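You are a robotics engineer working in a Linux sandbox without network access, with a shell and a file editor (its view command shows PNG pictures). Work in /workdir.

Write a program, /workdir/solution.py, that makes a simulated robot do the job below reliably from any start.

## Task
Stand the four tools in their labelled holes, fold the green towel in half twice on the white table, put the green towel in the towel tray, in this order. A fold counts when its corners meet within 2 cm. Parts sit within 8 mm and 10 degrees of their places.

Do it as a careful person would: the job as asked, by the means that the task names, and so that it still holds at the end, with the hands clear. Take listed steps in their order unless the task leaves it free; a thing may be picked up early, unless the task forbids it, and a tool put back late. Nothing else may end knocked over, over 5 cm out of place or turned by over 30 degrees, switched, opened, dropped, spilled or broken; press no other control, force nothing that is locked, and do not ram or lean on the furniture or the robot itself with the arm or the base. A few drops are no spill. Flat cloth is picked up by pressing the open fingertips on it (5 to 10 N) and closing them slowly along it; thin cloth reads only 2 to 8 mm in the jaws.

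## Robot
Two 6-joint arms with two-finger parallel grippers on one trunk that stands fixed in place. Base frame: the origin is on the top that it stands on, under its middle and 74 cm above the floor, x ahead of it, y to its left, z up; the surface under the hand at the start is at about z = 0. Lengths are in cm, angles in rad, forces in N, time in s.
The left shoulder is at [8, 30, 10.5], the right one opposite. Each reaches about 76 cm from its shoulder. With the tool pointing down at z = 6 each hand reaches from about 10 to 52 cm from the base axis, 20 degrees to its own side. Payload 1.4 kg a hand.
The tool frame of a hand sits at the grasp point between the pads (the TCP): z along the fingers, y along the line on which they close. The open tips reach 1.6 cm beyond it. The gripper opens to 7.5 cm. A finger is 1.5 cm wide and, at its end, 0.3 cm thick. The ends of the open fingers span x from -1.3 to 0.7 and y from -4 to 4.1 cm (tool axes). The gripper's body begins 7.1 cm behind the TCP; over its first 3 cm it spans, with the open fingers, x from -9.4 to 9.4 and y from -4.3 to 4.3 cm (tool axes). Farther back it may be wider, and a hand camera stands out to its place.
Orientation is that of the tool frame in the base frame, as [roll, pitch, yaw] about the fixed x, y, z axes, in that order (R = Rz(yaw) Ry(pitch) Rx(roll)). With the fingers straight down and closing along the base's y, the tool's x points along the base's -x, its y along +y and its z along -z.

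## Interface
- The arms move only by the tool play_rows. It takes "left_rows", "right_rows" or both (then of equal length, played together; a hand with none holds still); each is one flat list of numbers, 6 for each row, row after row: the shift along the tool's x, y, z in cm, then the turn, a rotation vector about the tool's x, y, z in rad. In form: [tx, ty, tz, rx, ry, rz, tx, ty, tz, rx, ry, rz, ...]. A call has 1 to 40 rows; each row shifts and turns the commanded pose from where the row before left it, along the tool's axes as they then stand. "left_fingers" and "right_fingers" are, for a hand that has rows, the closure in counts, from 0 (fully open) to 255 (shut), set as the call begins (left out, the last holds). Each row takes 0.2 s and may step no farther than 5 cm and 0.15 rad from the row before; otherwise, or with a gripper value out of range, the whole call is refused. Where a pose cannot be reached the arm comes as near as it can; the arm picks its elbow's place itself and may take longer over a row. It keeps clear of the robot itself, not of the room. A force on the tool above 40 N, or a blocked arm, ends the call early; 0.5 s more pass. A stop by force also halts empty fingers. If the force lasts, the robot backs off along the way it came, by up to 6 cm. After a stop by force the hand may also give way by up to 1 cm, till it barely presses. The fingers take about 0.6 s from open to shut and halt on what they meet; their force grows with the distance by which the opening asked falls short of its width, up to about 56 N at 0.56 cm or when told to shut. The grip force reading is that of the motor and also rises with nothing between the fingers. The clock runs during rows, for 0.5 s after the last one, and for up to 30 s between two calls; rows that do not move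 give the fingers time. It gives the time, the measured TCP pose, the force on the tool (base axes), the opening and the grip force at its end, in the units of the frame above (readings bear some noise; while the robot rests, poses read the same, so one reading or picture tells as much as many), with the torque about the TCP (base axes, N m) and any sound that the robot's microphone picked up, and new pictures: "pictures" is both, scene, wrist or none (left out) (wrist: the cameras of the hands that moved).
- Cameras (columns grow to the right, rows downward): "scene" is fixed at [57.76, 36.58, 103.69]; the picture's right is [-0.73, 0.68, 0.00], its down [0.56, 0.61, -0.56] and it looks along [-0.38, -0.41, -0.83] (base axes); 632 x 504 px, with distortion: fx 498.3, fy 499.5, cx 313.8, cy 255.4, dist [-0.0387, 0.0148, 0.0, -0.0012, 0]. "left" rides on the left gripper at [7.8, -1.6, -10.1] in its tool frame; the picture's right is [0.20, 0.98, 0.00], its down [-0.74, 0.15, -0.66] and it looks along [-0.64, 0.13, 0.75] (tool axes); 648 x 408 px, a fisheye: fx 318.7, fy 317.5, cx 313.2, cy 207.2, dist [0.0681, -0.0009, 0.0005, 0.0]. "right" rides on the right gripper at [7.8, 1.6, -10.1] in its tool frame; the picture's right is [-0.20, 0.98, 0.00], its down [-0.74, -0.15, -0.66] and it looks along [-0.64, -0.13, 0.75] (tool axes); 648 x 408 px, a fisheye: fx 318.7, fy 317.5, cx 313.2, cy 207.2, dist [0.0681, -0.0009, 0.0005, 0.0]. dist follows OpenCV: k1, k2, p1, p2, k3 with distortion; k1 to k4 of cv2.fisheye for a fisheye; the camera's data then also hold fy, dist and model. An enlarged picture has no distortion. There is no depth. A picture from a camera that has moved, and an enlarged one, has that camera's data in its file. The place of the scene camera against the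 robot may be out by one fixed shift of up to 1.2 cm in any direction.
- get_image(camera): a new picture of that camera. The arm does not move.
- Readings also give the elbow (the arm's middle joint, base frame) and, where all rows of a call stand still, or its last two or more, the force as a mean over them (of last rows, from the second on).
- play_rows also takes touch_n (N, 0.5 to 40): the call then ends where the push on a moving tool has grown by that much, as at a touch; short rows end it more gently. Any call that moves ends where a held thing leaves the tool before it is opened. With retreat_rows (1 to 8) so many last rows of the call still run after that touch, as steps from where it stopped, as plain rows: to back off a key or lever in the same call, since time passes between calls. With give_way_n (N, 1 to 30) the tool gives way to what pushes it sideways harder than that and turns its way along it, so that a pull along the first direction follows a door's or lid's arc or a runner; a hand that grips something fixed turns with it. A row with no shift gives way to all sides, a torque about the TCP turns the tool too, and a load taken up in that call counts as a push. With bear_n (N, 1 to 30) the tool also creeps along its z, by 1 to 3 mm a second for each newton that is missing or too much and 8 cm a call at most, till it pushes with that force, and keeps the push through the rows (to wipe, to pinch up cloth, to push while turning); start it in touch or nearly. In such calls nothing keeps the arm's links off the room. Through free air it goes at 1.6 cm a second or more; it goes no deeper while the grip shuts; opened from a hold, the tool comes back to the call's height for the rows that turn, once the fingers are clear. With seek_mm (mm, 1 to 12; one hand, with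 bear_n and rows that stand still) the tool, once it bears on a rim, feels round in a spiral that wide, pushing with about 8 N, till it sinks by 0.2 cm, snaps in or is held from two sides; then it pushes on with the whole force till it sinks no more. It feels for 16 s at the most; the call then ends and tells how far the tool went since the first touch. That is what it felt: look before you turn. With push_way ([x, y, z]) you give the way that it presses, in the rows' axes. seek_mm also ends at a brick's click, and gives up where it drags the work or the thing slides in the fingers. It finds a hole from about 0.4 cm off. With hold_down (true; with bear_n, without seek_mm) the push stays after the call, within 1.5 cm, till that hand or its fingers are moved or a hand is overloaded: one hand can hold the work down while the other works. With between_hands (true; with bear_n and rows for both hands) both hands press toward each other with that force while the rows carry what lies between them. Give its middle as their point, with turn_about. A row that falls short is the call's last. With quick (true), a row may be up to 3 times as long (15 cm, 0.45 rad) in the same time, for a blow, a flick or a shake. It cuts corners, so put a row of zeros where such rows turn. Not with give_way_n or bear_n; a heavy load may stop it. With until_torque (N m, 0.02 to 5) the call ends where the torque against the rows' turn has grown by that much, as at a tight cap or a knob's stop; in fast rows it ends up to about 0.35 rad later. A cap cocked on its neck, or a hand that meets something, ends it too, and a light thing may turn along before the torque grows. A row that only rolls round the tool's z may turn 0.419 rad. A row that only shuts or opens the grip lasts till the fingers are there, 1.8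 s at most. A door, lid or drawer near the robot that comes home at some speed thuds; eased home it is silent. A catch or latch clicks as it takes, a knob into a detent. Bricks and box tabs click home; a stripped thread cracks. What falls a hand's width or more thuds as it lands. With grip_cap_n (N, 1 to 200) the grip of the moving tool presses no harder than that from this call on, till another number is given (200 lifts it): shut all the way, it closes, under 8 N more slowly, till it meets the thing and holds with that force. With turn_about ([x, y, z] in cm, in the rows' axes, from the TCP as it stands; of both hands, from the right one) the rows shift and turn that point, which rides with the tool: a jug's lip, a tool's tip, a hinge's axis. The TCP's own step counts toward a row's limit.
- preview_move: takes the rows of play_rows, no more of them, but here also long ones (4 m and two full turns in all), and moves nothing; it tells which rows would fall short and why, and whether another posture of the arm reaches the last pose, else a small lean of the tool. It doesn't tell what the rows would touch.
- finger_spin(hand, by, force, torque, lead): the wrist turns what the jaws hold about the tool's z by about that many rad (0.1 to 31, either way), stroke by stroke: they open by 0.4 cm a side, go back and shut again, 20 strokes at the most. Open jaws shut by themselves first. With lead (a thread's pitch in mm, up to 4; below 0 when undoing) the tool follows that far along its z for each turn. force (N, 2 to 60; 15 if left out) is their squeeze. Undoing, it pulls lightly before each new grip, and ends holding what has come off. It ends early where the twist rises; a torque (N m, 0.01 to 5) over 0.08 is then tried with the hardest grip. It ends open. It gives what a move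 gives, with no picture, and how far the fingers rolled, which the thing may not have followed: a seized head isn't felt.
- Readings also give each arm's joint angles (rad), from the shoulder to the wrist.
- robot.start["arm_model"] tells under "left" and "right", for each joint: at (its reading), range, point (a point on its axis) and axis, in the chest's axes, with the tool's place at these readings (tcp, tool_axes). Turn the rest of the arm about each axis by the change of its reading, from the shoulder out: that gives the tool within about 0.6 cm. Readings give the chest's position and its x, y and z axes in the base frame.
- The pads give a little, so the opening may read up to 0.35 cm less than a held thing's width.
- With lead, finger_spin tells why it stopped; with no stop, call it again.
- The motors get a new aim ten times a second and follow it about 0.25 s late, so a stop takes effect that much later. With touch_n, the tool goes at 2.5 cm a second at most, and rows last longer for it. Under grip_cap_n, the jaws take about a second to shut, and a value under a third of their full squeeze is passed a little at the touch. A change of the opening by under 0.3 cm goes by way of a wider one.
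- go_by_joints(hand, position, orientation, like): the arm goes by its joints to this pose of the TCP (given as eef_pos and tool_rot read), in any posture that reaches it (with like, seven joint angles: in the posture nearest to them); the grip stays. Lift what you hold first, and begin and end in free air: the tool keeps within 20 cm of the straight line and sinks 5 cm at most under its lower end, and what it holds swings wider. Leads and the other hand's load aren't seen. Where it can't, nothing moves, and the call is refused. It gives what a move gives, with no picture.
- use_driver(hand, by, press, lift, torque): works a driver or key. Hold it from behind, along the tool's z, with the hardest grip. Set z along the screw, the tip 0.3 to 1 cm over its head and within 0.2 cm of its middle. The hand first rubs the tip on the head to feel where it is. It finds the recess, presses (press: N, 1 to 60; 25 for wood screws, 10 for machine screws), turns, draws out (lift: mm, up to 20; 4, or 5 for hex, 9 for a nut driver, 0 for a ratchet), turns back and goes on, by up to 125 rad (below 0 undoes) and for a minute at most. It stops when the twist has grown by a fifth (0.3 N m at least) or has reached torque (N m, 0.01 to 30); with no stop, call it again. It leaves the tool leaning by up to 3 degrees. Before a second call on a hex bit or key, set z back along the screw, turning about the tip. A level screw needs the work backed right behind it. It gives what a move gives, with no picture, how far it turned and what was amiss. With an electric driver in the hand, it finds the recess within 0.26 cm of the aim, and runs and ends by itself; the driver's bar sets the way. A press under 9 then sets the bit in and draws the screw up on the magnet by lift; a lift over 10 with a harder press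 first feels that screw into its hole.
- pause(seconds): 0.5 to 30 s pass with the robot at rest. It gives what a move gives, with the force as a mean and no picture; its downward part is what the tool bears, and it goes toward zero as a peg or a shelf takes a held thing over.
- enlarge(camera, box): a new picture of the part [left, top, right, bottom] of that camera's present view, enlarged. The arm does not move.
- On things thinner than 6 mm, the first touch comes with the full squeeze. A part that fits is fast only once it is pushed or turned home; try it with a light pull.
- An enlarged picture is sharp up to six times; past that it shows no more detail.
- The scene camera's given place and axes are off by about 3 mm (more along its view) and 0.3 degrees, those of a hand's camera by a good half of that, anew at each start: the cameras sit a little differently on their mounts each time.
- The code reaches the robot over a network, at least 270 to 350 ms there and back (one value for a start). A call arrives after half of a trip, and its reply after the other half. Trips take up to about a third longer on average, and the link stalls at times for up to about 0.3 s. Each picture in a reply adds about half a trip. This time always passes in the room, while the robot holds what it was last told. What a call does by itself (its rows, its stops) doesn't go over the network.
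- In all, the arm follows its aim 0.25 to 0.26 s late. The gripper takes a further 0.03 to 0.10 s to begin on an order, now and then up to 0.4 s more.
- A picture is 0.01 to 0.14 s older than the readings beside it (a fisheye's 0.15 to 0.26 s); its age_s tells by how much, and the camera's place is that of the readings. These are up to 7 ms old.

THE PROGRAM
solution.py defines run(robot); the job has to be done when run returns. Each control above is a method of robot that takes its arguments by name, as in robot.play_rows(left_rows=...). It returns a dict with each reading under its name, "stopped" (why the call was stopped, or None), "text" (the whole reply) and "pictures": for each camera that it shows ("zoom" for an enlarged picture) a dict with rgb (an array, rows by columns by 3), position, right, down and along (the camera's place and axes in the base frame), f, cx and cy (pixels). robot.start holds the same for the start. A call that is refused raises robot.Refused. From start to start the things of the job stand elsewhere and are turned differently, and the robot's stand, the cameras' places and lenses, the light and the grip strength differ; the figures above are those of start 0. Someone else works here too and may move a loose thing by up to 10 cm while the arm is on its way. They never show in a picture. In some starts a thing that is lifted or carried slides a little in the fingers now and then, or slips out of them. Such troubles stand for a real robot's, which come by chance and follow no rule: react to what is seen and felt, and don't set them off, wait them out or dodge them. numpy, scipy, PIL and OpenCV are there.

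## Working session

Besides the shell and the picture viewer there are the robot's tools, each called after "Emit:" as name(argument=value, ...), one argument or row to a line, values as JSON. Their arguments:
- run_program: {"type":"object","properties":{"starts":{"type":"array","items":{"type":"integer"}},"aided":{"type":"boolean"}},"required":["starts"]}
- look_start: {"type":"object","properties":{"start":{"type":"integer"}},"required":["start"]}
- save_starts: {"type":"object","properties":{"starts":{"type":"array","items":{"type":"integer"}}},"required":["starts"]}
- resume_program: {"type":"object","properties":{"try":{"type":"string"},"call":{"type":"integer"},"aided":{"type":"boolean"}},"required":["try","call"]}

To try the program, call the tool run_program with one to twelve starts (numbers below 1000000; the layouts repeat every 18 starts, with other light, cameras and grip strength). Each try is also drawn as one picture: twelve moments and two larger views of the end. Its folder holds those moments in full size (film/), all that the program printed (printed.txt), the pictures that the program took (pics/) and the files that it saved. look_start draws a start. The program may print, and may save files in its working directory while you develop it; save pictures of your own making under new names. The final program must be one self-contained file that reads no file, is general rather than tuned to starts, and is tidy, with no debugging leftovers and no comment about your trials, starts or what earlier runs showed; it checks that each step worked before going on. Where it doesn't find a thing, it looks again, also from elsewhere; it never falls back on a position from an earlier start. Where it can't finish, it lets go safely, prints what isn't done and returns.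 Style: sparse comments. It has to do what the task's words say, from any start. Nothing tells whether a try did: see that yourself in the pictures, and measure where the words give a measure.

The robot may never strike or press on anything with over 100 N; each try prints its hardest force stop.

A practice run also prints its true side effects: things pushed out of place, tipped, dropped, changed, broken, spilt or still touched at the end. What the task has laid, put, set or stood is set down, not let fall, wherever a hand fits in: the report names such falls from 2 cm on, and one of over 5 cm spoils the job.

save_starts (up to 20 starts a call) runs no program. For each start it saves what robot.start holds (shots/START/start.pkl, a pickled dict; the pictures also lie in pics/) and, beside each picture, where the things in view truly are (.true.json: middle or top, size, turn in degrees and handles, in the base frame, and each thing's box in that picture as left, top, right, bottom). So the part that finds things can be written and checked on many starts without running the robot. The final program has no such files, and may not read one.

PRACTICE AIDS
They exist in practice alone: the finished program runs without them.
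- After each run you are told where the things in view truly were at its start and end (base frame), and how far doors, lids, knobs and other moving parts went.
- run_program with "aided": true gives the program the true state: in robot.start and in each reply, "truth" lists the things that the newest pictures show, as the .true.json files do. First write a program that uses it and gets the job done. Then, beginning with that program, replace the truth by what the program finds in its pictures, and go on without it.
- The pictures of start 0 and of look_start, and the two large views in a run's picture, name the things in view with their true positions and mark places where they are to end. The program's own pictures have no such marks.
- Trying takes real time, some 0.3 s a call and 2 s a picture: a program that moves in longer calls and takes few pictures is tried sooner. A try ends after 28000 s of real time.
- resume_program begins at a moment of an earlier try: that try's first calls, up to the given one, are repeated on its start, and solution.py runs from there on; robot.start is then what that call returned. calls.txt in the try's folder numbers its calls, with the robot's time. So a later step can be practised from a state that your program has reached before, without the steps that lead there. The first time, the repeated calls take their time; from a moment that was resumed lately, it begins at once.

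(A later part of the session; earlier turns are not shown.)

View /workdir/v/m.png

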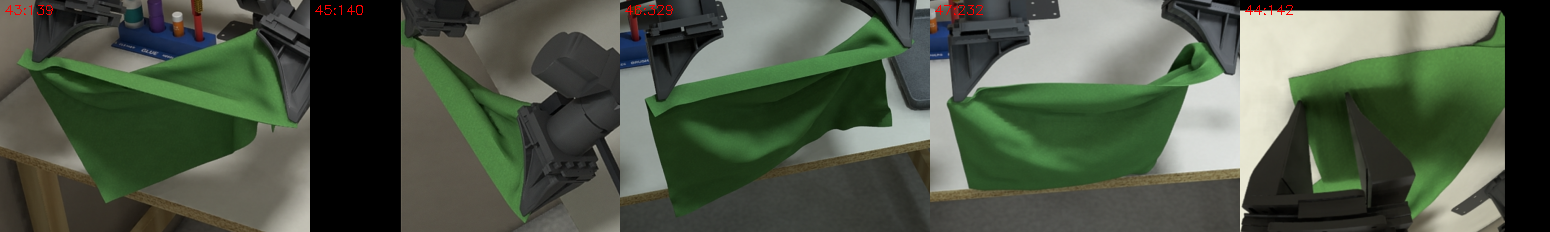

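```bash
cd /workdir && wc -l src/*.py && cat src/70_hands.py
```

```text
   54 src/00_head.py
   95 src/10_camera.py
   64 src/12_colour.py
  104 src/20_arm.py
   84 src/22_fit.py
  120 src/24_room.py
  148 src/30_rig.py
  146 src/40_things.py
  383 src/50_tools.py
   30 src/55_tray.py
  139 src/60_cloth.py
  273 src/70_hands.py
  269 src/80_towel.py
   21 src/90_run.py
 1930 total
TIP, AHEAD = vec(0.2, 0, 1.6), heading(0)
PINCH_PRESS_N, LEVEL_PRESS_N, EMPTY = 8, 11, 0.07


def tip_of(arm):
    return arm.pose.to_world(TIP)


def hand_at(point, yaw, tilt=0.0):
    rot = pointing(yaw, tilt)
    return Pose(point - rot @ TIP, rot)


def drawn_back(pose, height):
    """The hand moved along its fingers until its tips are at this height."""
    return pose.moved(pose.rot[:, 2] * (height - pose.to_world(TIP)[2]) / pose.rot[2, 2])


def reaching(arm, point, yaw, lean=0.0):
    """The hand with its fingertips at the point, tipped outward as far as it has to be; None if out of reach."""
    outward = bearing(point - arm.base)
    pose = hand_at(point, outward + np.clip(wrap(yaw - outward), -1.9, 1.9)).turned(turn(lean * heading(yaw)), point)
    return arm.eased(pose, 0.06, TIP, heading(yaw)) or arm.eased(pose, 0.06, TIP)


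class Pinch:
    """A place to pinch the cloth, aimed by a corner near it. The ridge that it raises runs along the hand's yaw."""

    def __init__(self, point, yaw, jaws, corner):
        self.point, self.yaw, self.jaws, self.corner = point, wrap(yaw), jaws, corner


class Hands:
    """Pinches, moves and releases cloth."""

    def __init__(self, rig):
        self.rig, self.fixtures, self.obstacles, self.holding = rig, [], [], set()
        self.levels, self.yaws, self.leans = (dict.fromkeys(rig.arms, 0.0) for _ in range(3))
        self.misses = 0

    def other(self, arm):
        return self.rig.left if arm is self.rig.right else self.rig.right

    def around(self, arm):
        centres, radii = all_balls(self.other(arm), self.other(arm).pose)
        return self.obstacles + [lambda points: (cdist(points, centres) - radii).min(1) - 1.0]

    def stance(self, arm, pinch, offset=0.0, spare=0.14):
        """The most upright hand that has both fingertips on the table at the pinch; None if there is none."""
        space = Space(arm, self.obstacles, pinch.jaws)
        for tilt in sorted(np.linspace(-0.45, 0.45, 31), key=abs):
            pose = hand_at(pinch.point + offset, pinch.yaw, tilt)
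            if min(arm.margin(pose), arm.margin(pose.raised(1.5)), space.room(pose.moved(0.6 * UP - offset))) > spare:
                return pose
        return None

    def feasible(self, arm, point, yaws, jaws, corner):
        """The pinch with the first of the yaws that the arm can take; None if there is none."""
        options = (Pinch(point, yaw, jaws, corner) for yaw in yaws)
        return next((option for option in options if self.stance(arm, option)), None)

    def offset(self, arm, shape, corner, expected=None):
        """How far the arm's readings are off near a corner of the towel, judged by the hand's own camera."""
        offset = shape.offset_in(self.rig.hand_view(arm), corner, self.levels[arm] + 0.1)
        if offset is None and expected is None:
            raise Failed("the towel is no longer as it was")
        return expected if offset is None else offset

    def come_down(self, shape, pinches):
        for arm, pinch in pinches.items():
            self.yaws[arm], self.leans[arm] = pinch.yaw, 0.0
            space = Space(arm, self.around(arm), max(pinch.jaws, arm.opening))
            self.rig.travel(space, reaching(arm, pinch.point + 5 * UP, pinch.yaw), jaws=pinch.jaws, rest=1)
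        return {arm: self.offset(arm, shape, pinch.corner) for arm, pinch in pinches.items()}

    def pinch(self, shape, pinches, within=0.8):
        """Takes the cloth and tells where the fingers came down on it."""
        offsets = self.come_down(shape, pinches)
        for attempt in range(3):
            eased = self.press(pinches, offsets)
            self.level_fingers(pinches)
            self.levels.update({arm: np.clip(tip_of(arm)[2] - 0.1, -1.2, 1.2) for arm in pinches})
            errors = {arm: at(tip_of(arm) - self.offset(arm, shape, pinch.corner, offsets[arm]) - pinch.point, 0)
                      for arm, pinch in pinches.items()}
            note("down", [(arm.name, errors[arm][:2], self.levels[arm], self.leans[arm]) for arm in pinches])
            if attempt == 2 or all(norm(np.cross(errors[arm], heading(pinch.yaw))) < within for arm, pinch in pinches.items()):
                break
            self.ease_off(eased)
            offsets = {arm: offsets[arm] - errors[arm] for arm in pinches}
        self.stay(pinches, rest=3, bear_n=PINCH_PRESS_N, jaws=0, grip_cap_n=7)
        self.stay(pinches, jaws=0, grip_cap_n=200)
        self.holding |= set(pinches)
        self.ease_off(eased)
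        note("gripped", [arm.opening for arm in pinches], Cs())
        self.misses = (self.misses + 1) % 4
        self.check_hold()
        self.misses = 0
        return {arm: pinch.point + errors[arm] for arm, pinch in pinches.items()}

    def slide(self, arm, shape, pinch, goal, yaw):
        """Draws the towel over the table under the open fingertips."""
        eased = self.press({arm: pinch}, self.come_down(shape, {arm: pinch}))
        self.yaws[arm] = yaw
        self.rig.go(arm, arm.pose.turned(turn(UP * (yaw - pinch.yaw)), tip_of(arm)).moved(goal - pinch.point), step=0.7, bear_n=5)
        self.ease_off(eased)
        self.carry({arm: [tip_of(arm) + 5 * UP]})

    def swing(self, arm, stations, step=2.0, **options):
        """Moves the fingertips through the stations, each a point and the hand's lean there."""
        poses = [reaching(arm, point + self.levels[arm] * UP, self.yaws[arm], lean) for point, lean in stations]
        if not all(poses) or min(map(Space(arm, self.fixtures, arm.opening).room, poses)) < 0:
            raise Failed(f"no clear way for the {arm.name} hand")
        self.rig.go(arm, *poses, step=step, **options)
        self.check_hold()

    def set_down(self, arm, point, way, lean):
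        """Puts a held edge down with the fingers pointing back at the cloth, and draws them out from under it."""
        self.swing(arm, [(point + 2 * UP, lean), (point + 1.3 * UP, lean)], 0.7)
        self.swing(arm, [(point + 1.3 * UP, lean)])
        dev_look(self, [arm], "low")  #DEV
        self.holding = set()
        self.swing(arm, [(point + 2.0 * UP, lean)], jaws=2.4, rest=2)
        self.swing(arm, [(point + 2.5 * way + 3.0 * UP, lean), (point + 4 * way + 7 * UP, lean / 2)], 0.8)

    def sight_tip(self, arm, tip):
        """Finds the lowest point of the towel that hangs near tip, by looking from two places at its height."""
        for _ in range(3):
            way, places, rays = heading(bearing(tip - arm.base)), [], []
            for side in (7, -2):
                space = Space(arm, self.around(arm) + [rod(at(tip, 10), at(tip, 50), 6.0)])
                point = tip - 14 * way + side * np.cross(UP, way) + 2 * UP
                self.rig.travel(space, hand_at(point, bearing(way), 1.2), jaws=FULL_OPENING, rest=2)
                view = self.rig.hand_view(arm)
                places.append(view.pos)
                rays.append(lowest_ray(view))
            reach = np.linalg.lstsq(np.c_[-rays[0], rays[1]][:2], (places[0] - places[1])[:2], rcond=None)[0][1]
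            before, tip = tip, places[1] + np.clip(reach, 14, 40) * rays[1]
            note("sighted", tip, reach, Cs())
            if abs(tip[2] - before[2]) < 5:
                return tip
        raise Failed("the towel's lowest corner is not to be made out")

    def catch(self, arm, tip, depth):
        """Grips the lowest point of the hanging towel, from below so that no cloth gets into the jaws' slides."""
        way = heading(bearing(tip - arm.base))
        self.rig.go(arm, hand_at(tip - 6 * way + 2 * UP, bearing(way), 1.2), step=2.0, rest=2)
        view = self.rig.hand_view(arm)
        tip = tip + np.clip(view.pos + lowest_ray(view) * norm((tip - view.pos)[:2]) - tip, -2, 2)
        note("near", tip, Cs())
        aims = (hand_at(tip + depth * (way + 0.6 * UP), bearing(way), tilt) for tilt in np.linspace(1.85, 1.3, 12))
        aim = next((aim for aim in aims if min(Space(arm, self.obstacles).room(aim.moved(-back * way)) for back in (0, 8)) > 1), None)
        if aim is None:
            return False
        self.rig.go(arm, aim.moved(-7.5 * way), aim, step=1.0)
        self.rig.settle({arm: aim}, 0.2)
        dev_look(self, [arm], "around")  #DEV
        self.stay([arm], jaws=0, grip_cap_n=8, rest=8)
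        dev_look(self, [arm], "caught %.2f" % arm.opening)  #DEV
        if arm.opening < 0.7:
            self.stay([arm], jaws=0, grip_cap_n=200)
        if EMPTY <= arm.opening < 0.7:
            self.holding.add(arm)
        else:
            self.stay([arm], jaws=FULL_OPENING, grip_cap_n=200)
        self.yaws[arm] = bearing(way)
        self.rig.go(arm, aim.moved(-8 * way + 3 * UP * (arm in self.holding)), step=2.0)
        return arm in self.holding

    def press(self, pinches, offsets):
        """Presses the fingertips down. Gives for each hand the step that takes the strain off its joints again."""
        aims = {arm: self.stance(arm, pinch, offsets[arm], 0.05) for arm, pinch in pinches.items()}
        if not all(aims.values()):
            raise Failed("the towel is out of reach")
        aims = {arm: aim.turned(turn(self.leans[arm] * heading(pinches[arm].yaw)), aim.to_world(TIP)) for arm, aim in aims.items()}
        aims = {arm: drawn_back(aim.raised(self.levels[arm]), self.levels[arm] + 1.4) for arm, aim in aims.items()}
        braces = {arm: arm.braced(aim, PINCH_PRESS_N) for arm, aim in aims.items()}
        self.rig.move({arm: [aim] for arm, aim in aims.items()}, step=1.2)
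        self.rig.settle(aims, 0.15)
        self.rig.move({arm: [aim] * 4 + [aim.toward(drawn_back(braces[arm], aim.to_world(TIP)[2]), part)
                                         for part in np.linspace(0, 1, 8)] for arm, aim in aims.items()},
                      rest=2, bear_n=PINCH_PRESS_N)
        return {arm: Pose(aim.pos - braces[arm].pos + UP, aim.rot @ braces[arm].rot.T) for arm, aim in aims.items()}

    def ease_off(self, steps):
        self.rig.move({arm: [Pose(arm.pose.pos + step.pos, step.rot @ arm.pose.rot)] for arm, step in steps.items()}, step=1.2)

    def level_fingers(self, arms):
        """Leans each pressing hand in ever smaller steps away from the fingertip that bears, until both do."""
        steps = dict.fromkeys(arms, 0.0)
        for _ in range(10):
            pending = [arm for arm in arms if not 0 < abs(steps[arm]) < 0.012]
            if not pending:
                return
            for arm in pending:
                torque = (arm.torque - np.cross(tip_of(arm) - arm.pose.pos, arm.force) / 100) @ heading(self.yaws[arm])
                steps[arm] = np.copysign(steps[arm] / (2 if torque * steps[arm] < 0 else 1) or 0.04, torque)
            self.lean({arm: steps[arm] * (arm in pending) for arm in arms}, bear_n=LEVEL_PRESS_N)

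    def lean(self, angles, wait=0, **options):
        for arm, angle in angles.items():
            self.leans[arm] += angle
        self.rig.move({arm: [arm.pose] * wait + [arm.pose.turned(turn(angle * heading(self.yaws[arm])), tip_of(arm))]
                       for arm, angle in angles.items()}, rest=2, **options)

    def check_hold(self):
        for arm in self.holding:
            if arm.opening < EMPTY:
                raise Failed(f"the {arm.name} hand does not hold the towel")

    def stay(self, arms, **options):
        return self.rig.move({arm: [arm.pose] for arm in arms}, **options)

    def carry(self, tracks, yaws=None, step=2.0, **options):
        """Moves the fingertips through the points in step with each other, turning the hands on the way."""
        tracks = {arm: np.array([tip_of(arm), *points]) for arm, points in tracks.items()}
        run = np.r_[0, np.cumsum(np.max([np.linalg.norm(np.diff(t, axis=0), axis=1) for t in tracks.values()], 0))]
        marks = np.linspace(0, run[-1], int(run[-1] / step) + 2)
        paths = {}
        for arm, track in tracks.items():
            points = np.transpose([np.interp(marks, run, axis) for axis in track.T])
            angles = np.linspace(self.yaws[arm], (yaws or self.yaws)[arm], len(marks))
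            paths[arm] = [reaching(arm, point, yaw) for point, yaw in zip(points[1:], angles[1:])]
            if not all(paths[arm]) or min(map(Space(arm, self.fixtures, arm.opening).room, paths[arm])) < 0:
                raise Failed(f"no clear way for the {arm.name} hand")
        self.yaws.update(yaws or {})
        reply = self.rig.move(paths, step=1.5 * step, **options)
        self.check_hold()
        if reply["stopped"]:
            raise Failed(reply["stopped"].split(";")[0])

    def tighten(self, most):
        """Draws the right hand away until the cloth between the hands is taut, and gives their distance."""
        left, right = self.rig.arms
        for _ in range(7):
            span = tip_of(right) - tip_of(left)
            pulls = vec(left.force @ unit(span), -right.force @ unit(span))
            note("taut?", norm(span), pulls)
            if norm(span) > most - 0.7 or pulls.min() > 2 and pulls.mean() > 3.5:
                break
            self.carry({left: [tip_of(left)], right: [tip_of(right) + min(2, most - norm(span)) * unit(span)]}, rest=3)
        return norm(tip_of(right) - tip_of(left))

    def lay(self, ends, way, profile):
        """Draws the hanging cloth along way and down; the profile gives distances before the ends and heights."""
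        self.carry({arm: [at(end - back * way, self.levels[arm] + height) for back, height in profile]
                    for arm, end in ends.items()}, step=1.6, rest=1)

    def hang(self, points, yaws):
        self.carry({arm: [at(tip_of(arm), max(tip_of(arm)[2], point[2] / 3)), point] for arm, point in points.items()},
                   yaws, rest=3)
        note("hanging", [arm.opening for arm in points], Cs())
        if VERBOSE: self.rig.zoom(box_corners(np.mean(list(points.values()), 0) * [1, 1, 0.5], [10, 12 * len(points), 15]))  #DEV

    def release(self, arms=None, jaws=4.5):
        arms = arms or [arm for arm in self.rig.arms if arm in self.holding]
        self.holding -= set(arms)
        if arms:
            self.stay(arms, jaws=jaws, rest=2)
            self.carry({arm: [tip_of(arm) + 6 * UP] for arm in arms})

    def let_go(self):
        """Lowers whatever is still held onto the table, opens and lifts the hands."""
        held = [arm for arm in self.rig.arms if arm in self.holding and arm.opening >= EMPTY and tip_of(arm)[2] > 3]
        self.holding = set()
        with suppress(Failed):
            spots = {arm: at(np.clip(tip_of(arm), [26, -30, 0], [32, -8, 0]), 2) for arm in held}
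            if held:
                self.carry({arm: [at(spot, tip_of(arm)[2]), spot] for arm, spot in spots.items()})
        with suppress(Failed):
            self.holding = {arm for arm in self.rig.arms if arm.opening < 1.5 or tip_of(arm)[2] < 3}
            self.release()
```

```bash
cd /workdir && cat src/80_towel.py
```

```text
WORK_AREA = Map([18, -50], [50, 6], 5.0).points()
HOIST = vec(31, -19, 62)
HEM, BITE = 2.5, 2.6


class TowelJob:
    """Each step looks whether the towel lies as the step before should have left it, and declines if it does not."""

    def __init__(self, rig):
        self.rig, self.left, self.right = rig, rig.left, rig.right
        self.hands = Hands(rig)
        self.steps = [self.unravel, self.smooth, self.fold_once, self.fold_twice, self.put_away, self.lies_in_tray]
        self.stage, self.tries = 0, [0] * len(self.steps)
        self.tray, self.known_corner = None, None

    def run(self, fixtures):
        self.hands.fixtures = fixtures
        self.look_for_tray(self.rig.scene)
        for _ in range(28):
            try:
                self.advance(self.survey())
            except Failed as problem:
                print("Trying again:", problem)
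                self.hands.let_go()
            if self.stage == len(self.steps):
                return

    def undone(self):
        return ["the towel is not folded twice"] * (self.stage < 4) + ["the folded towel is not in the tray"] * (self.stage < 6)

    def advance(self, shape):
        show(shape)  #DEV
        self.stage = max(self.stage, 2)
        while True:
            self.tries[self.stage] += 1
            dev_stage(self)  #DEV
            self.tries[self.stage + 1:] = [0] * len(self.tries[self.stage + 1:])
            if (self.stage == 0 or self.tries[self.stage] <= 4) and self.steps[self.stage](shape):
                break
            self.stage -= 1
        self.stage += 1

    def survey(self):
        """Finds the towel and the tray, with the free arms out of the way."""
        rig, hands, spots = self.rig, self.hands, WORK_AREA
        for attempt in range(3):
            for arm in rig.arms:
                if arm not in hands.holding:
                    rig.stand_aside(arm, spots, hands.around(arm), always=not attempt)
            view = rig.scene_view()
            self.look_for_tray(view)
            shape = find_towel(view)
            if shape is None:
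                spots = Map(TABLE_LOW + [35 * attempt, 0], TABLE_HIGH - [35 * (attempt == 0), 0], 7.0).points()
                continue
            spots = shape.rim[::12]
            if attempt or hands.holding or not view.hides(spots).any():
                return self.close_up(spots)
        raise Failed("the towel is not to be seen")

    def look_for_tray(self, view):
        self.tray = find_tray(view) or self.tray
        self.hands.obstacles = self.hands.fixtures + ([block(self.tray, TRAY)] if self.tray else [])

    def close_up(self, spots):
        shape = find_towel(self.rig.zoom(np.vstack([spots + 4 * quadrant for quadrant in QUADRANTS])))
        if shape is None:
            raise Failed("the towel is not to be seen")
        return shape

    def at_corner(self, arm, corner):
        """With the finger plates facing outward if that can be, as they would catch more cloth otherwise."""
        yaws = bearing(-corner.inward) + vec(0, 0.3, -0.3, 0.6, -0.6, np.pi, 2.8, -2.8, 2.5, -2.5)
        return self.hands.feasible(arm, corner.inset(2.0 + self.hands.misses), yaws, 4.5, corner.inset(1.5))

    def unravel(self, shape):
        """Hung from anywhere, the towel's lowest point is a corner; hung from a corner, it is the opposite one."""
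        hands, left, right = self.hands, self.left, self.right
        known = self.known_corner if hands.misses < 2 else None
        corners = sorted(shape.corners(3.0), key=lambda corner: corner.angle if known is None else norm(corner.pos - known))
        options = [(arm, corner) for arm in (right, left) for corner in corners if self.at_corner(arm, corner)]
        if not options:
            raise Failed("the towel is out of reach")
        arm, corner = options[(self.tries[0] - 1) // 2 % min(len(options), 3) if known is None else 0]
        hands.pinch(shape, {arm: self.at_corner(arm, corner)})
        self.known_corner = None
        if arm is left:
            hands.carry({left: [tip_of(left) + 40 * UP, vec(28, -12, 40), vec(28, -12, 6)]})
            hands.release()
            return True
        hands.carry({right: [tip_of(right) + 8 * UP, HOIST]}, {right: -1.3}, step=3.0, rest=3)
        way, outward = heading(bearing(HOIST - left.base)), bearing(HOIST - right.base)
        tip = HOIST - (TOWEL_DIAGONAL - 1) * UP
        for attempt in range(4):
            tip = hands.sight_tip(left, tip)
            if attempt % 2 == 0 and (tip - HOIST) @ way > 4 - 4 * attempt:
                yaw = hands.yaws[right] + bearing(-way) - bearing(tip - HOIST)
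                hands.carry({right: [HOIST - 8 * UP, HOIST]}, {right: outward + np.clip(wrap(yaw - outward), -1.8, 1.8)}, step=1.0, rest=8)
                tip = at(HOIST, tip[2])
            elif hands.catch(left, tip, 2.2 + 0.6 * attempt):
                self.lay_taut(norm(tip_of(right) - tip))
                return True
            hands.check_hold()
        raise Failed("the towel's lowest corner was not caught")

    def lay_taut(self, length):
        """Lays the towel down by its diagonal. One hand then changes over to a trailing corner, to get hold of a long edge."""
        hands, left, right = self.hands, self.left, self.right
        along, way, end = heading(-1.27), heading(np.pi + 0.2), vec(16, 1, 0)
        start, span = end - 25 * way + 27 * UP, min(length, TOWEL_DIAGONAL - 4)
        hands.carry({right: [at(start + (span - 10) * along, 44)]}, {right: bearing(along)}, step=3.0)
        hands.carry({left: [start], right: [start + span * along]}, dict.fromkeys(self.rig.arms, bearing(along)), rest=3)
        span = hands.tighten(TOWEL_DIAGONAL - 2)
        note("span", span, Cs())
        hands.lay({left: end, right: end + span * along}, way, [(25, 23), (16, 17), (3, 3.5), (0, 1.5)])
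        shape = self.close_up(np.array([end + x * along - y * way for x in (0, span) for y in (0, 20)]))
        show(shape)  #DEV
        held = {arm: Corner(at(tip_of(arm), 0) - 1.5 * side * along, side * along, 0) for arm, side in ((left, 1), (right, -1))}
        keepers = [left, right] if span > TOWEL_DIAGONAL - 9 else [left]
        edge = self.far_edge(shape, [Edge(shape, (held[arm], corner)) for arm in keepers for corner in shape.corners()])
        if edge is None:
            self.known_corner = end
            hands.release()
            return
        taker = right if edge.left is held[left] else left
        hands.release([taker])
        self.pinch_and_smooth(shape, edge)

    def along_edge(self, edge):
        """A pinch near each end of the edge that is not held yet, with the ridges along it; None for one out of reach."""
        pinches, shift = {}, 0.4 * self.hands.misses
        for arm, corner, side in ((self.left, edge.left, 1), (self.right, edge.right, -1)):
            square = corner in edge.square
            point = corner.pos + 1.9 * side * edge.along + (HEM + shift) * edge.inward if square else corner.inset(2.9 + 2 * shift)
            yaws = bearing(side * edge.along) + side * np.linspace(0, 0.6, 13)
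            if corner.angle:
                pinches[arm] = self.hands.feasible(arm, point, yaws, (3.4 if square else 4.5) + shift, corner.inset(1.5))
        return pinches

    def draw_in(self, taut=False):
        """Lets the towel hang before the table and draws it in over the edge, which unrolls its lower hem."""
        hands, left, right, along = self.hands, self.left, self.right, heading(-1.52)
        end, span = vec(23, -2, 0), min(norm(tip_of(right) - tip_of(left)) + 0.5, TOWEL_LONG)
        beyond = TABLE_HIGH[0] + 5 - end[0]
        start = end + beyond * AHEAD + (TOWEL_SHORT - 3) * UP
        hands.hang({left: start, right: start + span * along}, {arm: bearing(along * -np.sign(hands.yaws[arm])) for arm in (left, right)})
        if taut:
            span = hands.tighten(TOWEL_LONG - 2)
        hands.lay({left: end, right: end + span * along}, -AHEAD, [(beyond, 16), (beyond - 7, 13), (0, 11.5)])

    def lay_short(self):
        """Puts the held edge down on the towel, leaving the far edge bare."""
        self.hands.lay({arm: tip_of(arm) + 7.5 * AHEAD for arm in self.rig.arms}, AHEAD, [(4, 5), (0, 1.8)])
        self.hands.release()

    def pinch_and_smooth(self, shape, edge):
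        self.hands.pinch(shape, self.along_edge(edge))
        self.draw_in(taut=True)
        self.lay_short()

    def smooth(self, shape):
        """Draws the towel over the table by its far edge, after which the other edge lies flat."""
        edge = shape.area > 0.46 * TOWEL_AREA and self.far_edge(shape, shape.edges())
        if edge:
            self.pinch_and_smooth(shape, edge)
        return bool(edge)

    def far_edge(self, shape, edges):
        """The long edge on the far side that is best to grip. Of two flaps, the upper one shows its edge throughout."""
        edges = [edge for edge in edges if abs(edge.length - TOWEL_LONG) < 4.5 and edge.inward[0] < -0.5 and edge.follows_cloth
                 and (edge.left in edge.square and edge.free[:6].all() or edge.right in edge.square and edge.free[-6:].all())]
        note("flaps", [(e.left.pos[:2], e.right.pos[:2], len(e.square), e.free.all(), round(shape.seam(e), 4), round(unit(shape.view.pos - e.middle) @ e.inward, 2)) for e in edges])
        edges.sort(reverse=True, key=lambda edge: 2.0 * edge.clean + 1.0 * edge.free.all() + shape.seam(edge)
                   + 0.01 * unit(shape.view.pos - edge.middle) @ edge.inward)
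        return next((edge for edge in edges if all(self.along_edge(edge).values())), None)

    def fold_once(self, shape):
        """Hangs the towel by its far edge, lays its lower half down and brings the upper half forward onto that."""
        hands, arms = self.hands, self.rig.arms
        held = shape.area > 0.55 * TOWEL_AREA and self.far_edge(shape, shape.edges())
        if not (held and held.clean):
            return False
        before = dict(zip(arms, held.frames(shape)))
        pinches = {arm: Pinch(end.to_world([2, BITE / 2 - 0.4, 0]), bearing(end.rot[:, 0]), BITE, end.to_world([1, 1, 0]))
                   for arm, end in before.items()}
        if not all(hands.stance(arm, pinch) for arm, pinch in pinches.items()):
            return False
        spots = hands.pinch(shape, pinches, 0.25)
        offsets = {arm: at(tip_of(arm) - spots[arm], 0) for arm in arms}
        dev_look(hands, arms, "bit1")  #DEV
        self.draw_in()
        shape = self.close_up(np.array([at(tip_of(arm) + x * AHEAD, 0) for arm in arms for x in (4, 22)]))
        show(shape)  #DEV
        edge = self.far_edge(shape, shape.edges())
        if not (edge and edge.clean):
            self.lay_short()
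            raise Failed("the towel's corners do not lie flat yet")
        after = dict(zip(arms, edge.frames(shape)))
        goals = {arm: after[arm].to_world(before[arm].to_local(spots[arm]) + [0, P.get("short1", 1.0), 0]) for arm in arms}
        for back, height in ((8, 7), (3.5, 3.5)):
            hands.lay({arm: goals[arm] + offsets[arm] for arm in arms}, -edge.inward, [(back, height)])
            offsets = {arm: hands.offset(arm, shape, after[arm].to_world([1, 1, 0]), offsets[arm]) for arm in arms}
            note("over", back, Cs())
        for profile in ([(1, 1.7), (0, 1.2)], [(0, 1.2)]):
            hands.lay({arm: goals[arm] + offsets[arm] for arm in arms}, -edge.inward, profile)
        note("aim1", list(goals.values()), list(offsets.values()), [arm.force for arm in arms])
        dev_look(hands, arms, "low1")  #DEV
        hands.release(jaws=P.get("open1", 3.0))
        return True

    def fold_twice(self, shape):
        """Takes the strip by the very edge of its left end and turns that over onto the right end."""
        hands, right, strip = self.hands, self.right, Oblong(shape)
        note("strip?", strip.size, strip.fill, cdiff())
        if not (strip.fill > 0.88 and abs(strip.size[1] - TOWEL_LONG - 1) < 2 and abs(strip.size[0] - 15) < 2):
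            return False
        near, far = (shape.end(strip.pose.pos, side * strip.leftward, -strip.ahead) for side in (1, -1))
        pinch = Pinch(near.to_world([P.get("side2", 6.2), BITE / 2 - 0.4, 0]), bearing(near.rot[:, 0]), BITE, near.to_world([2, 1, 0]))
        if not hands.stance(right, pinch):
            return False
        spot = hands.pinch(shape, {right: pinch}, 0.25)[right]
        dev_look(hands, [right], "bit")  #DEV
        start, way = at(tip_of(right), 0), -far.rot[:, 1]
        goal = far.to_world([near.to_local(spot)[0], P.get("short2", 0.3), 0])
        hands.yaws[right] = bearing(far.rot[:, 0])
        arc = [(0.03, 3, 0), (0.25, 10, 0), (0.5, P.get("high2", 13.5), 0.1), (0.75, 10, 0.5), (0.88, 5, 0.8)]
        hands.swing(right, [(start + part * (goal - start) + height * UP, lean) for part, height, lean in arc], rest=1)
        goal += hands.offset(right, shape, far.to_world([2, 0, 0]), start - spot)
        note("over", goal, Cs())
        hands.set_down(right, goal, way, 0.8)
        return True

    def put_away(self, shape):
        """Takes the folded towel by its last crease and draws it over the rim into the tray."""
        hands, left, right, pack = self.hands, self.left, self.right, Oblong(shape)
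        note("pack?", pack.size, pack.fill, *spread4())
        if not (pack.fill > 0.8 and abs(pack.size[1] - 20) < 3 and abs(pack.size[0] - 15.5) < 3):
            return False
        if self.tray is None:
            raise Failed("the tray is not to be seen")
        way = self.tray.rot[:, 1]
        yaw = bearing(way) - np.pi / 2
        for attempt in range(3):
            crease = shape.end(pack.pose.pos, pack.leftward, -pack.ahead)
            pinch = Pinch(crease.to_world([7.2, BITE / 2 - 0.5, 0]), bearing(crease.rot[:, 0]), BITE, crease.to_world([2, 1, 0]))
            if hands.stance(left, pinch):
                break
            hands.slide(right, shape, Pinch(crease.to_world([7.2, 4.5, 0]), pinch.yaw + np.pi / 2, 7.4, pinch.corner),
                        self.tray.pos - (TRAY_HALF[1] + 11) * way, bearing(way))
            shape = self.survey()
            pack = Oblong(shape)
            note("slid", pack.size, pack.fill, *spread4())
        hands.pinch(shape, {left: pinch}, 0.3)
        dev_look(hands, [left], "bit")  #DEV
        start, wall = at(tip_of(left), 0), self.tray.pos + TRAY_HALF[1] * way
        hands.yaws[left], lean = yaw, -P.get("lean3", 0.5)
        hands.swing(left, [(start + 2 * way + 3 * UP, 0), (start + 4 * way + 5 * UP, lean / 2), (wall - 18 * way + 4.5 * UP, lean)], 1.2)
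        dev_look(hands, [left], "rim")  #DEV
        hands.swing(left, [(wall - 0.4 * way + 3.8 * UP, lean)], 1.2, rest=2)
        dev_look(hands, [left], "in")  #DEV
        hands.set_down(left, wall - 1.8 * way + 1.2 * UP, way, lean)
        return True

    def lies_in_tray(self, shape):
        pack = Oblong(shape)
        note("tray?", abs(self.tray.to_local(shape.rim)).max(0), pack.size, pack.fill, *spread4())
        return True
```

```bash
cd /workdir && cat src/00_head.py src/10_camera.py src/12_colour.py src/20_arm.py src/22_fit.py
```

```text
from contextlib import suppress
from itertools import combinations, product, takewhile

import numpy as np
import cv2
from scipy import ndimage
from scipy.optimize import least_squares
from scipy.spatial.distance import cdist
from scipy.spatial.transform import Rotation

UP = np.array([0.0, 0.0, 1.0])


class Failed(Exception):
    pass


def vec(*values):
    return np.array(values, float)


def norm(v):
    return float(np.linalg.norm(v))


def unit(v):
    v = np.asarray(v, float)
    return v / np.maximum(np.linalg.norm(v, axis=-1, keepdims=True), 1e-9)


def at(xy, z):
    return vec(xy[0], xy[1], z)


def heading(angle):
    return vec(np.cos(angle), np.sin(angle), 0)


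def bearing(v):
    return float(np.arctan2(v[1], v[0]))


def wrap(angle, period=2 * np.pi):
    return (angle + period / 2) % period - period / 2


def turn(rotvec):
    return cv2.Rodrigues(np.asarray(rotvec, float))[0]


def rotvec(matrix):
    return Rotation.from_matrix(matrix).as_rotvec()


class View:
    """A picture together with the camera that took it."""

    def __init__(self, picture):
        self.rgb = picture["rgb"]
        self.pos = np.array(picture["position"], float)
        axes = np.column_stack([picture[k] for k in ("right", "down", "along")])
        self.rot = turn(rotvec(axes))
        self.focal = vec(picture["f"], picture.get("fy", picture["f"]))
        self.centre = vec(picture["cx"], picture["cy"])
        self.dist = np.array(picture.get("dist", np.zeros(5)), float)
        self.fisheye = picture.get("model") == "fisheye"
        self.size = vec(self.rgb.shape[1], self.rgb.shape[0])
        self.hsv = None
        self.blind = np.zeros(self.rgb.shape[:2], bool)

    def bend(self, xy):
        r2 = (xy ** 2).sum(-1, keepdims=True)
        k1, k2, p1, p2, k3 = self.dist
        x, y = xy[..., :1], xy[..., 1:]
        skew = np.concatenate([2 * p1 * x * y + p2 * (r2 + 2 * x * x), p1 * (r2 + 2 * y * y) + 2 * p2 * x * y], -1)
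        return xy * (1 + r2 * (k1 + r2 * (k2 + r2 * k3))) + skew

    def fisheye_gain(self, angle):
        return 1 + sum(k * angle ** (2 * i + 2) for i, k in enumerate(self.dist))

    def project(self, points):
        c = (np.asarray(points, float) - self.pos) @ self.rot
        if self.fisheye:
            r = np.maximum(np.linalg.norm(c[..., :2], axis=-1, keepdims=True), 1e-9)
            angle = np.arctan2(r, c[..., 2:])
            xy = c[..., :2] / r * angle * self.fisheye_gain(angle)
        else:
            xy = self.bend(c[..., :2] / np.maximum(c[..., 2:], 1e-3))
        return xy * self.focal + self.centre

    def rays(self, pixels):
        seen = (np.asarray(pixels, float) - self.centre) / self.focal
        if self.fisheye:
            angle = r = np.maximum(np.linalg.norm(seen, axis=-1, keepdims=True), 1e-9)
            for _ in range(8):
                angle = r / self.fisheye_gain(angle)
            c = np.concatenate([seen / r * np.sin(angle), np.cos(angle)], -1)
        else:
            xy = seen
            for _ in range(6):
                xy = xy + seen - self.bend(xy)
            c = unit(np.concatenate([xy, np.ones_like(xy[..., :1])], -1))
        return c @ self.rot.T

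    def on_level(self, pixels, z=0.0):
        d = self.rays(pixels)
        return self.pos + d * (z - self.pos[2]) / np.minimum(d[..., 2:], -1e-3)

    def scale(self, point):
        """Pixels per cm at the point."""
        return self.focal[0] / norm(point - self.pos)

    def shows(self, pixels, margin=0):
        return np.all((pixels >= margin) & (pixels <= self.size - 1 - margin), -1)

    def hides(self, points):
        return sample((~self.blind).astype(np.float32), self.project(points)) < 0.5

    def covered_by(self, points):
        mask = np.zeros(self.rgb.shape[:2], np.uint8)
        hull = cv2.convexHull(np.round(np.clip(self.project(points), -5000, 5000)).astype(np.int32))
        return cv2.fillConvexPoly(mask, hull, 1) > 0


class Map:
    """A level grid over the table; rows run along x, columns along y."""

    def __init__(self, low, high, cell):
        self.low, self.cell = np.asarray(low, float)[:2], cell
        axes = [np.arange(self.low[i], high[i], cell) for i in (0, 1)]
        self.xy = np.stack(np.meshgrid(*axes, indexing="ij"), -1)

    def points(self, z=0.0):
        return np.c_[self.xy.reshape(-1, 2), np.full(self.xy[..., 0].size, z)]

    def cells(self, xy):
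        return (np.asarray(xy, float)[..., :2] - self.low) / self.cell

    def picture(self, view, z=0.0, image=None):
        return sample(view.rgb if image is None else image, view.project(self.points(z)).reshape(self.xy.shape))


def sample(image, pixels):
    pixels = np.asarray(pixels, np.float32)
    if pixels.ndim == 2:
        return sample(image, pixels[None])[0]
    return cv2.remap(image, pixels, None, cv2.INTER_LINEAR)


# Hue from, hue to (degrees) and least saturation.
COLOURS = {"red": (-14, 11, 0.5), "orange": (13, 31, 0.5), "green": (78, 138, 0.28), "teal": (158, 198, 0.4),
           "blue": (205, 250, 0.16), "purple": (256, 300, 0.25)}


def balanced(rgb):
    """The picture without its colour cast, judged by its bright, pale pixels."""
    pixels = rgb[::4, ::4].reshape(-1, 3).astype(np.float32)
    top, low = pixels.max(1), pixels.min(1)
    pale = pixels[(top < 250) & (top > 70) & (low > 0.68 * top) & (pixels[:, 2] < 1.12 * pixels[:, 1])]
    white = np.median(pale[pale.sum(1) >= np.median(pale.sum(1))], 0) if len(pale) > 200 else np.ones(3)
    return (rgb * (white.mean() / white / 255)).astype(np.float32)


def hsv_of(view):
    if view.hsv is None:
        view.hsv = cv2.split(cv2.cvtColor(cv2.GaussianBlur(balanced(view.rgb), (0, 0), 0.6), cv2.COLOR_RGB2HSV))
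    return view.hsv


def colour_mask(view, colour, strictness=1.0):
    hue, saturation, value = hsv_of(view)
    low, high, least = COLOURS[colour]
    slack = 20 * (1 - strictness)
    mask = (hue - low + slack) % 360 < high - low + 2 * slack
    return opened(mask & (saturation > least * strictness) & (saturation * value > 0.045 * strictness), 1)


def disc(radius):
    return cv2.getStructuringElement(cv2.MORPH_ELLIPSE, (2 * int(radius) + 1,) * 2)


def grown(mask, radius):
    return cv2.dilate(mask.astype(np.uint8), disc(radius)) > 0


def shrunk(mask, radius):
    return cv2.erode(mask.astype(np.uint8), disc(radius)) > 0


def opened(mask, radius):
    return grown(shrunk(mask, radius), radius)


def closed(mask, radius):
    return shrunk(grown(mask, radius), radius)


def blobs(mask, least=1):
    """The mask's connected parts, largest first."""
    _, labels, stats, _ = cv2.connectedComponentsWithStats(mask.astype(np.uint8))
    areas = stats[1:, cv2.CC_STAT_AREA]
    return [labels == i + 1 for i in np.argsort(-areas)[:30] if areas[i] >= least]


def outline(mask):
    contours, _ = cv2.findContours(mask.astype(np.uint8), cv2.RETR_EXTERNAL, cv2.CHAIN_APPROX_NONE)
    return np.vstack(contours)[:, 0].astype(float)


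def pixels_of(mask):
    return np.argwhere(mask)[:, ::-1].astype(float)


class Pose:
    def __init__(self, pos, rot):
        self.pos, self.rot = np.array(pos, float), np.array(rot, float)

    def moved(self, shift):
        return Pose(self.pos + shift, self.rot)

    def raised(self, height):
        return self.moved(UP * height)

    def turned(self, rotation, about):
        return Pose(about + rotation @ (self.pos - about), rotation @ self.rot)

    def to_world(self, points):
        return np.asarray(points, float) @ self.rot.T + self.pos

    def to_local(self, points):
        return (np.asarray(points, float) - self.pos) @ self.rot

    def toward(self, other, part):
        swing = turn(part * rotvec(self.rot.T @ other.rot))
        return Pose(self.pos + part * (other.pos - self.pos), self.rot @ swing)

    def angle_to(self, other):
        return float(np.arccos(np.clip((np.sum(self.rot * other.rot) - 1) / 2, -1, 1)))


def pointing(yaw, tilt=0.0):
    """Fingers down and tipped forward by tilt, the hand camera looking along yaw."""
    return turn(UP * yaw) @ turn([0, -tilt, 0]) @ np.diag([-1.0, 1.0, -1.0])


class Kinematics:
    """Joints: base yaw, shoulder, elbow and wrist pitch, wrist yaw, roll."""

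    UPPER_ARM, FOREARM, FOREARM_BEND, WRIST = 26.4, np.hypot(24.5, 6.0), np.arctan2(6.0, 24.5), 7.4
    SHOULDER, STRAIGHTEST_ELBOW, STIFFNESS = vec(2.0, 10.5), -0.8, 8000.0
    WRIST_TO_TCP = vec(4.4, 0.0, 16.63)
    LEVEL_TOOL = np.array([[0.0, 0, 1], [0, 1, 0], [-1, 0, 0]])
    USED = [0, 1, 3, 4, 5, 6]
    ZERO = vec(0, 0, np.pi / 2, 0, np.pi / 2, 0)

    def __init__(self, model):
        self.base = at(model["point"][0], 0.0)
        side = np.sign(model["axis"][0][2])
        self.sign = vec(side, 1, 1, 1, side, side)
        self.low, self.high = np.sort([self.from_reading(end) for end in np.transpose(model["range"])], 0)
        self.low[2] = max(self.low[2], self.STRAIGHTEST_ELBOW)

    def from_reading(self, angles):
        return (np.asarray(angles, float)[self.USED] - self.ZERO) * self.sign

    def chain(self, q):
        """Shoulder, elbow, wrist pitch joint and wrist centre."""
        slopes = [np.pi / 2 - q[1], self.FOREARM_BEND - q[1] - q[2], -q[1] - q[2] - q[3]]
        links = vec(self.UPPER_ARM, self.FOREARM, self.WRIST)[:, None] * np.c_[np.cos(slopes), np.sin(slopes)]
        plane = np.cumsum(np.vstack([self.SHOULDER, links]), 0)
        return self.base + plane[:, :1] * heading(q[0]) + plane[:, 1:] * UP

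    def forward(self, q):
        rot = turn(UP * q[0]) @ turn([0, sum(q[1:4]), 0]) @ turn(-UP * q[4]) @ turn([q[5], 0, 0]) @ self.LEVEL_TOOL
        return Pose(self.chain(q)[-1] + rot @ self.WRIST_TO_TCP, rot)

    def inverse(self, pose):
        wrist = pose.pos - pose.rot @ self.WRIST_TO_TCP - self.base
        yaw = bearing(wrist)
        m = turn(-UP * yaw) @ pose.rot @ self.LEVEL_TOOL.T
        pitch = np.arctan2(-m[2, 0], m[0, 0])
        reach = vec(norm(wrist[:2]), wrist[2]) - self.SHOULDER - self.WRIST * vec(np.cos(pitch), -np.sin(pitch))
        a, b, c = self.UPPER_ARM, self.FOREARM, norm(reach)
        if not 3 < c < a + b:
            return None
        shoulder = np.pi / 2 - bearing(reach) - np.arccos((a * a + c * c - b * b) / (2 * a * c))
        elbow = np.pi / 2 + self.FOREARM_BEND - np.arccos((a * a + b * b - c * c) / (2 * a * b))
        return vec(yaw, shoulder, elbow, pitch - shoulder - elbow, -np.arcsin(np.clip(m[1, 0], -1, 1)),
                   np.arctan2(-m[1, 2], m[1, 1]))

    def margin(self, pose):
        """Radians left to the nearest joint limit; below zero the pose is out of reach."""
        q = self.inverse(pose)
        return -1.0 if q is None else float(min((q - self.low).min(), (self.high - q).min()))

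    def eased(self, pose, spare=0.05, pivot=(0, 0, 0), level=(0, 0, 0)):
        """The pose, tipped outward just enough to be within reach and little along the direction to be kept level."""
        outward = heading(bearing(pose.to_world(-self.WRIST_TO_TCP) - self.base))
        axis = unit(np.cross(outward - 0.6 * (outward @ level) * np.asarray(level), UP))
        for angle in np.arange(0, 1.9, 0.035):
            tipped = pose.turned(turn(axis * angle), pose.to_world(pivot))
            if self.margin(tipped) >= spare:
                return tipped
        return None

    def braced(self, pose, force):
        """What to command so that the soft shoulder and elbow hold the pose while it presses down with this force."""
        q = self.inverse(pose)
        levers = (pose.pos - self.chain(q)[:2]) @ heading(q[0])
        return self.forward(q + np.r_[0, force * levers / self.STIFFNESS, 0, 0, 0])

    def sweep(self, start, goal):
        """Poses along the straight way of the joints, both ends included."""
        count = int(max(norm(goal.pos - start.pos) / 2.0, start.angle_to(goal) / 0.1)) + 2
        return [self.forward(q) for q in np.linspace(self.inverse(start), self.inverse(goal), count)]


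def lathe(*rings):
    """Points of a round, convex solid from (height, radius) pairs."""
    angles = np.linspace(0, 2 * np.pi, 20, endpoint=False)
    return np.array([[r * np.cos(a), r * np.sin(a), z] for z, r in rings for a in angles])


def box_corners(centre, half):
    return np.asarray(centre) + np.array([[x, y, z] for x in (-1, 1) for y in (-1, 1) for z in (-1, 1)]) * half


def beyond_hull(corners, points):
    """Signed distance of 2-D points from the convex hull of corners, negative inside."""
    hull = corners[cv2.convexHull(corners.astype(np.float32), returnPoints=False)[:, 0]]
    edges = unit(np.roll(hull, -1, 0) - hull)
    normals = np.c_[edges[:, 1], -edges[:, 0]]
    return (points @ normals.T - (hull * normals).sum(1)).max(-1)


class Silhouette:
    """Compares convex solids, each coloured (1) or not (0), with a colour mask."""

    def __init__(self, view, solids, mask, hidden):
        self.view, self.solids, self.mask, self.hidden = view, solids, mask, hidden

    def drawn(self, pose, pixels, blur):
        shade = np.zeros(len(pixels))
        eye = pose.to_local(self.view.pos)
        for points, coloured in sorted(self.solids, key=lambda solid: -norm(solid[0].mean(0) - eye)):
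            cover = 0.5 - 0.5 * np.tanh(0.85 * beyond_hull(self.view.project(pose.to_world(points)), pixels) / blur)
            shade += cover * (coloured - shade)
        return shade

    def surroundings(self, pose, margin):
        corners = self.view.project(pose.to_world(np.vstack([points for points, _ in self.solids])))
        low, high = np.clip([corners.min(0) - margin, corners.max(0) + margin], 0, self.view.size - 1)
        return low + np.random.default_rng(0).random((9000, 2)) * (high - low)

    def errors_near(self, pose, blur):
        pixels = self.surroundings(pose, 3 * blur + 3)
        known = sample(cv2.GaussianBlur((~self.hidden).astype(np.float32), (0, 0), blur), pixels)
        seen = sample(cv2.GaussianBlur((self.mask & ~self.hidden).astype(np.float32), (0, 0), blur), pixels)
        seen, drawn = seen / np.maximum(known, 0.1), self.drawn(pose, pixels, blur)
        telling = np.flatnonzero((known > 0.8) & (abs(seen + drawn - 1) < 0.94))[:900]
        weight = 30 / np.sqrt(len(telling) + 50)
        return lambda p: weight * (self.drawn(p, pixels[telling], blur) - seen[telling])

    def agreement(self, pose):
        """Overlap of model and mask, and the share of the model that is in sight."""
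        pixels = self.surroundings(pose, 3)
        column, row = np.round(pixels).astype(int).T
        drawn, seen, known = self.drawn(pose, pixels, 1.0) > 0.5, self.mask[row, column], ~self.hidden[row, column]
        both = (drawn & seen & known).sum()
        return both / (((drawn | seen) & known).sum() + 1), both / (drawn.sum() + 1)


class Landmarks:
    """Points of a model with the pixels at which they are seen."""

    def __init__(self, view, points, pixels):
        self.errors = lambda pose: 6 * (view.project(pose.to_world(points)) - pixels).ravel()

    def errors_near(self, pose, blur):
        return self.errors


def fit_pose(cues, guess, spread, blurs=(6, 3, 1.5), start=None):
    """The pose that suits the cues; spread is the guess's doubt along and about x, y, z (0 is fixed)."""
    spread = np.asarray(spread, float)
    free = spread > 0

    def pose_of(x):
        change = np.zeros(6)
        change[free] = x * spread[free]
        return Pose(guess.pos + change[:3], turn(change[3:]) @ guess.rot)

    start = start or guess
    x = np.r_[start.pos - guess.pos, rotvec(start.rot @ guess.rot.T)][free] / spread[free]
    for blur in blurs:
        terms = [cue.errors_near(pose_of(x), blur) for cue in cues]
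        x = x + least_squares(lambda d: np.concatenate([x + d] + [term(pose_of(x + d)) for term in terms]),
                              np.zeros_like(x), max_nfev=12, xtol=1e-3, ftol=1e-3).x
    return pose_of(x)
```

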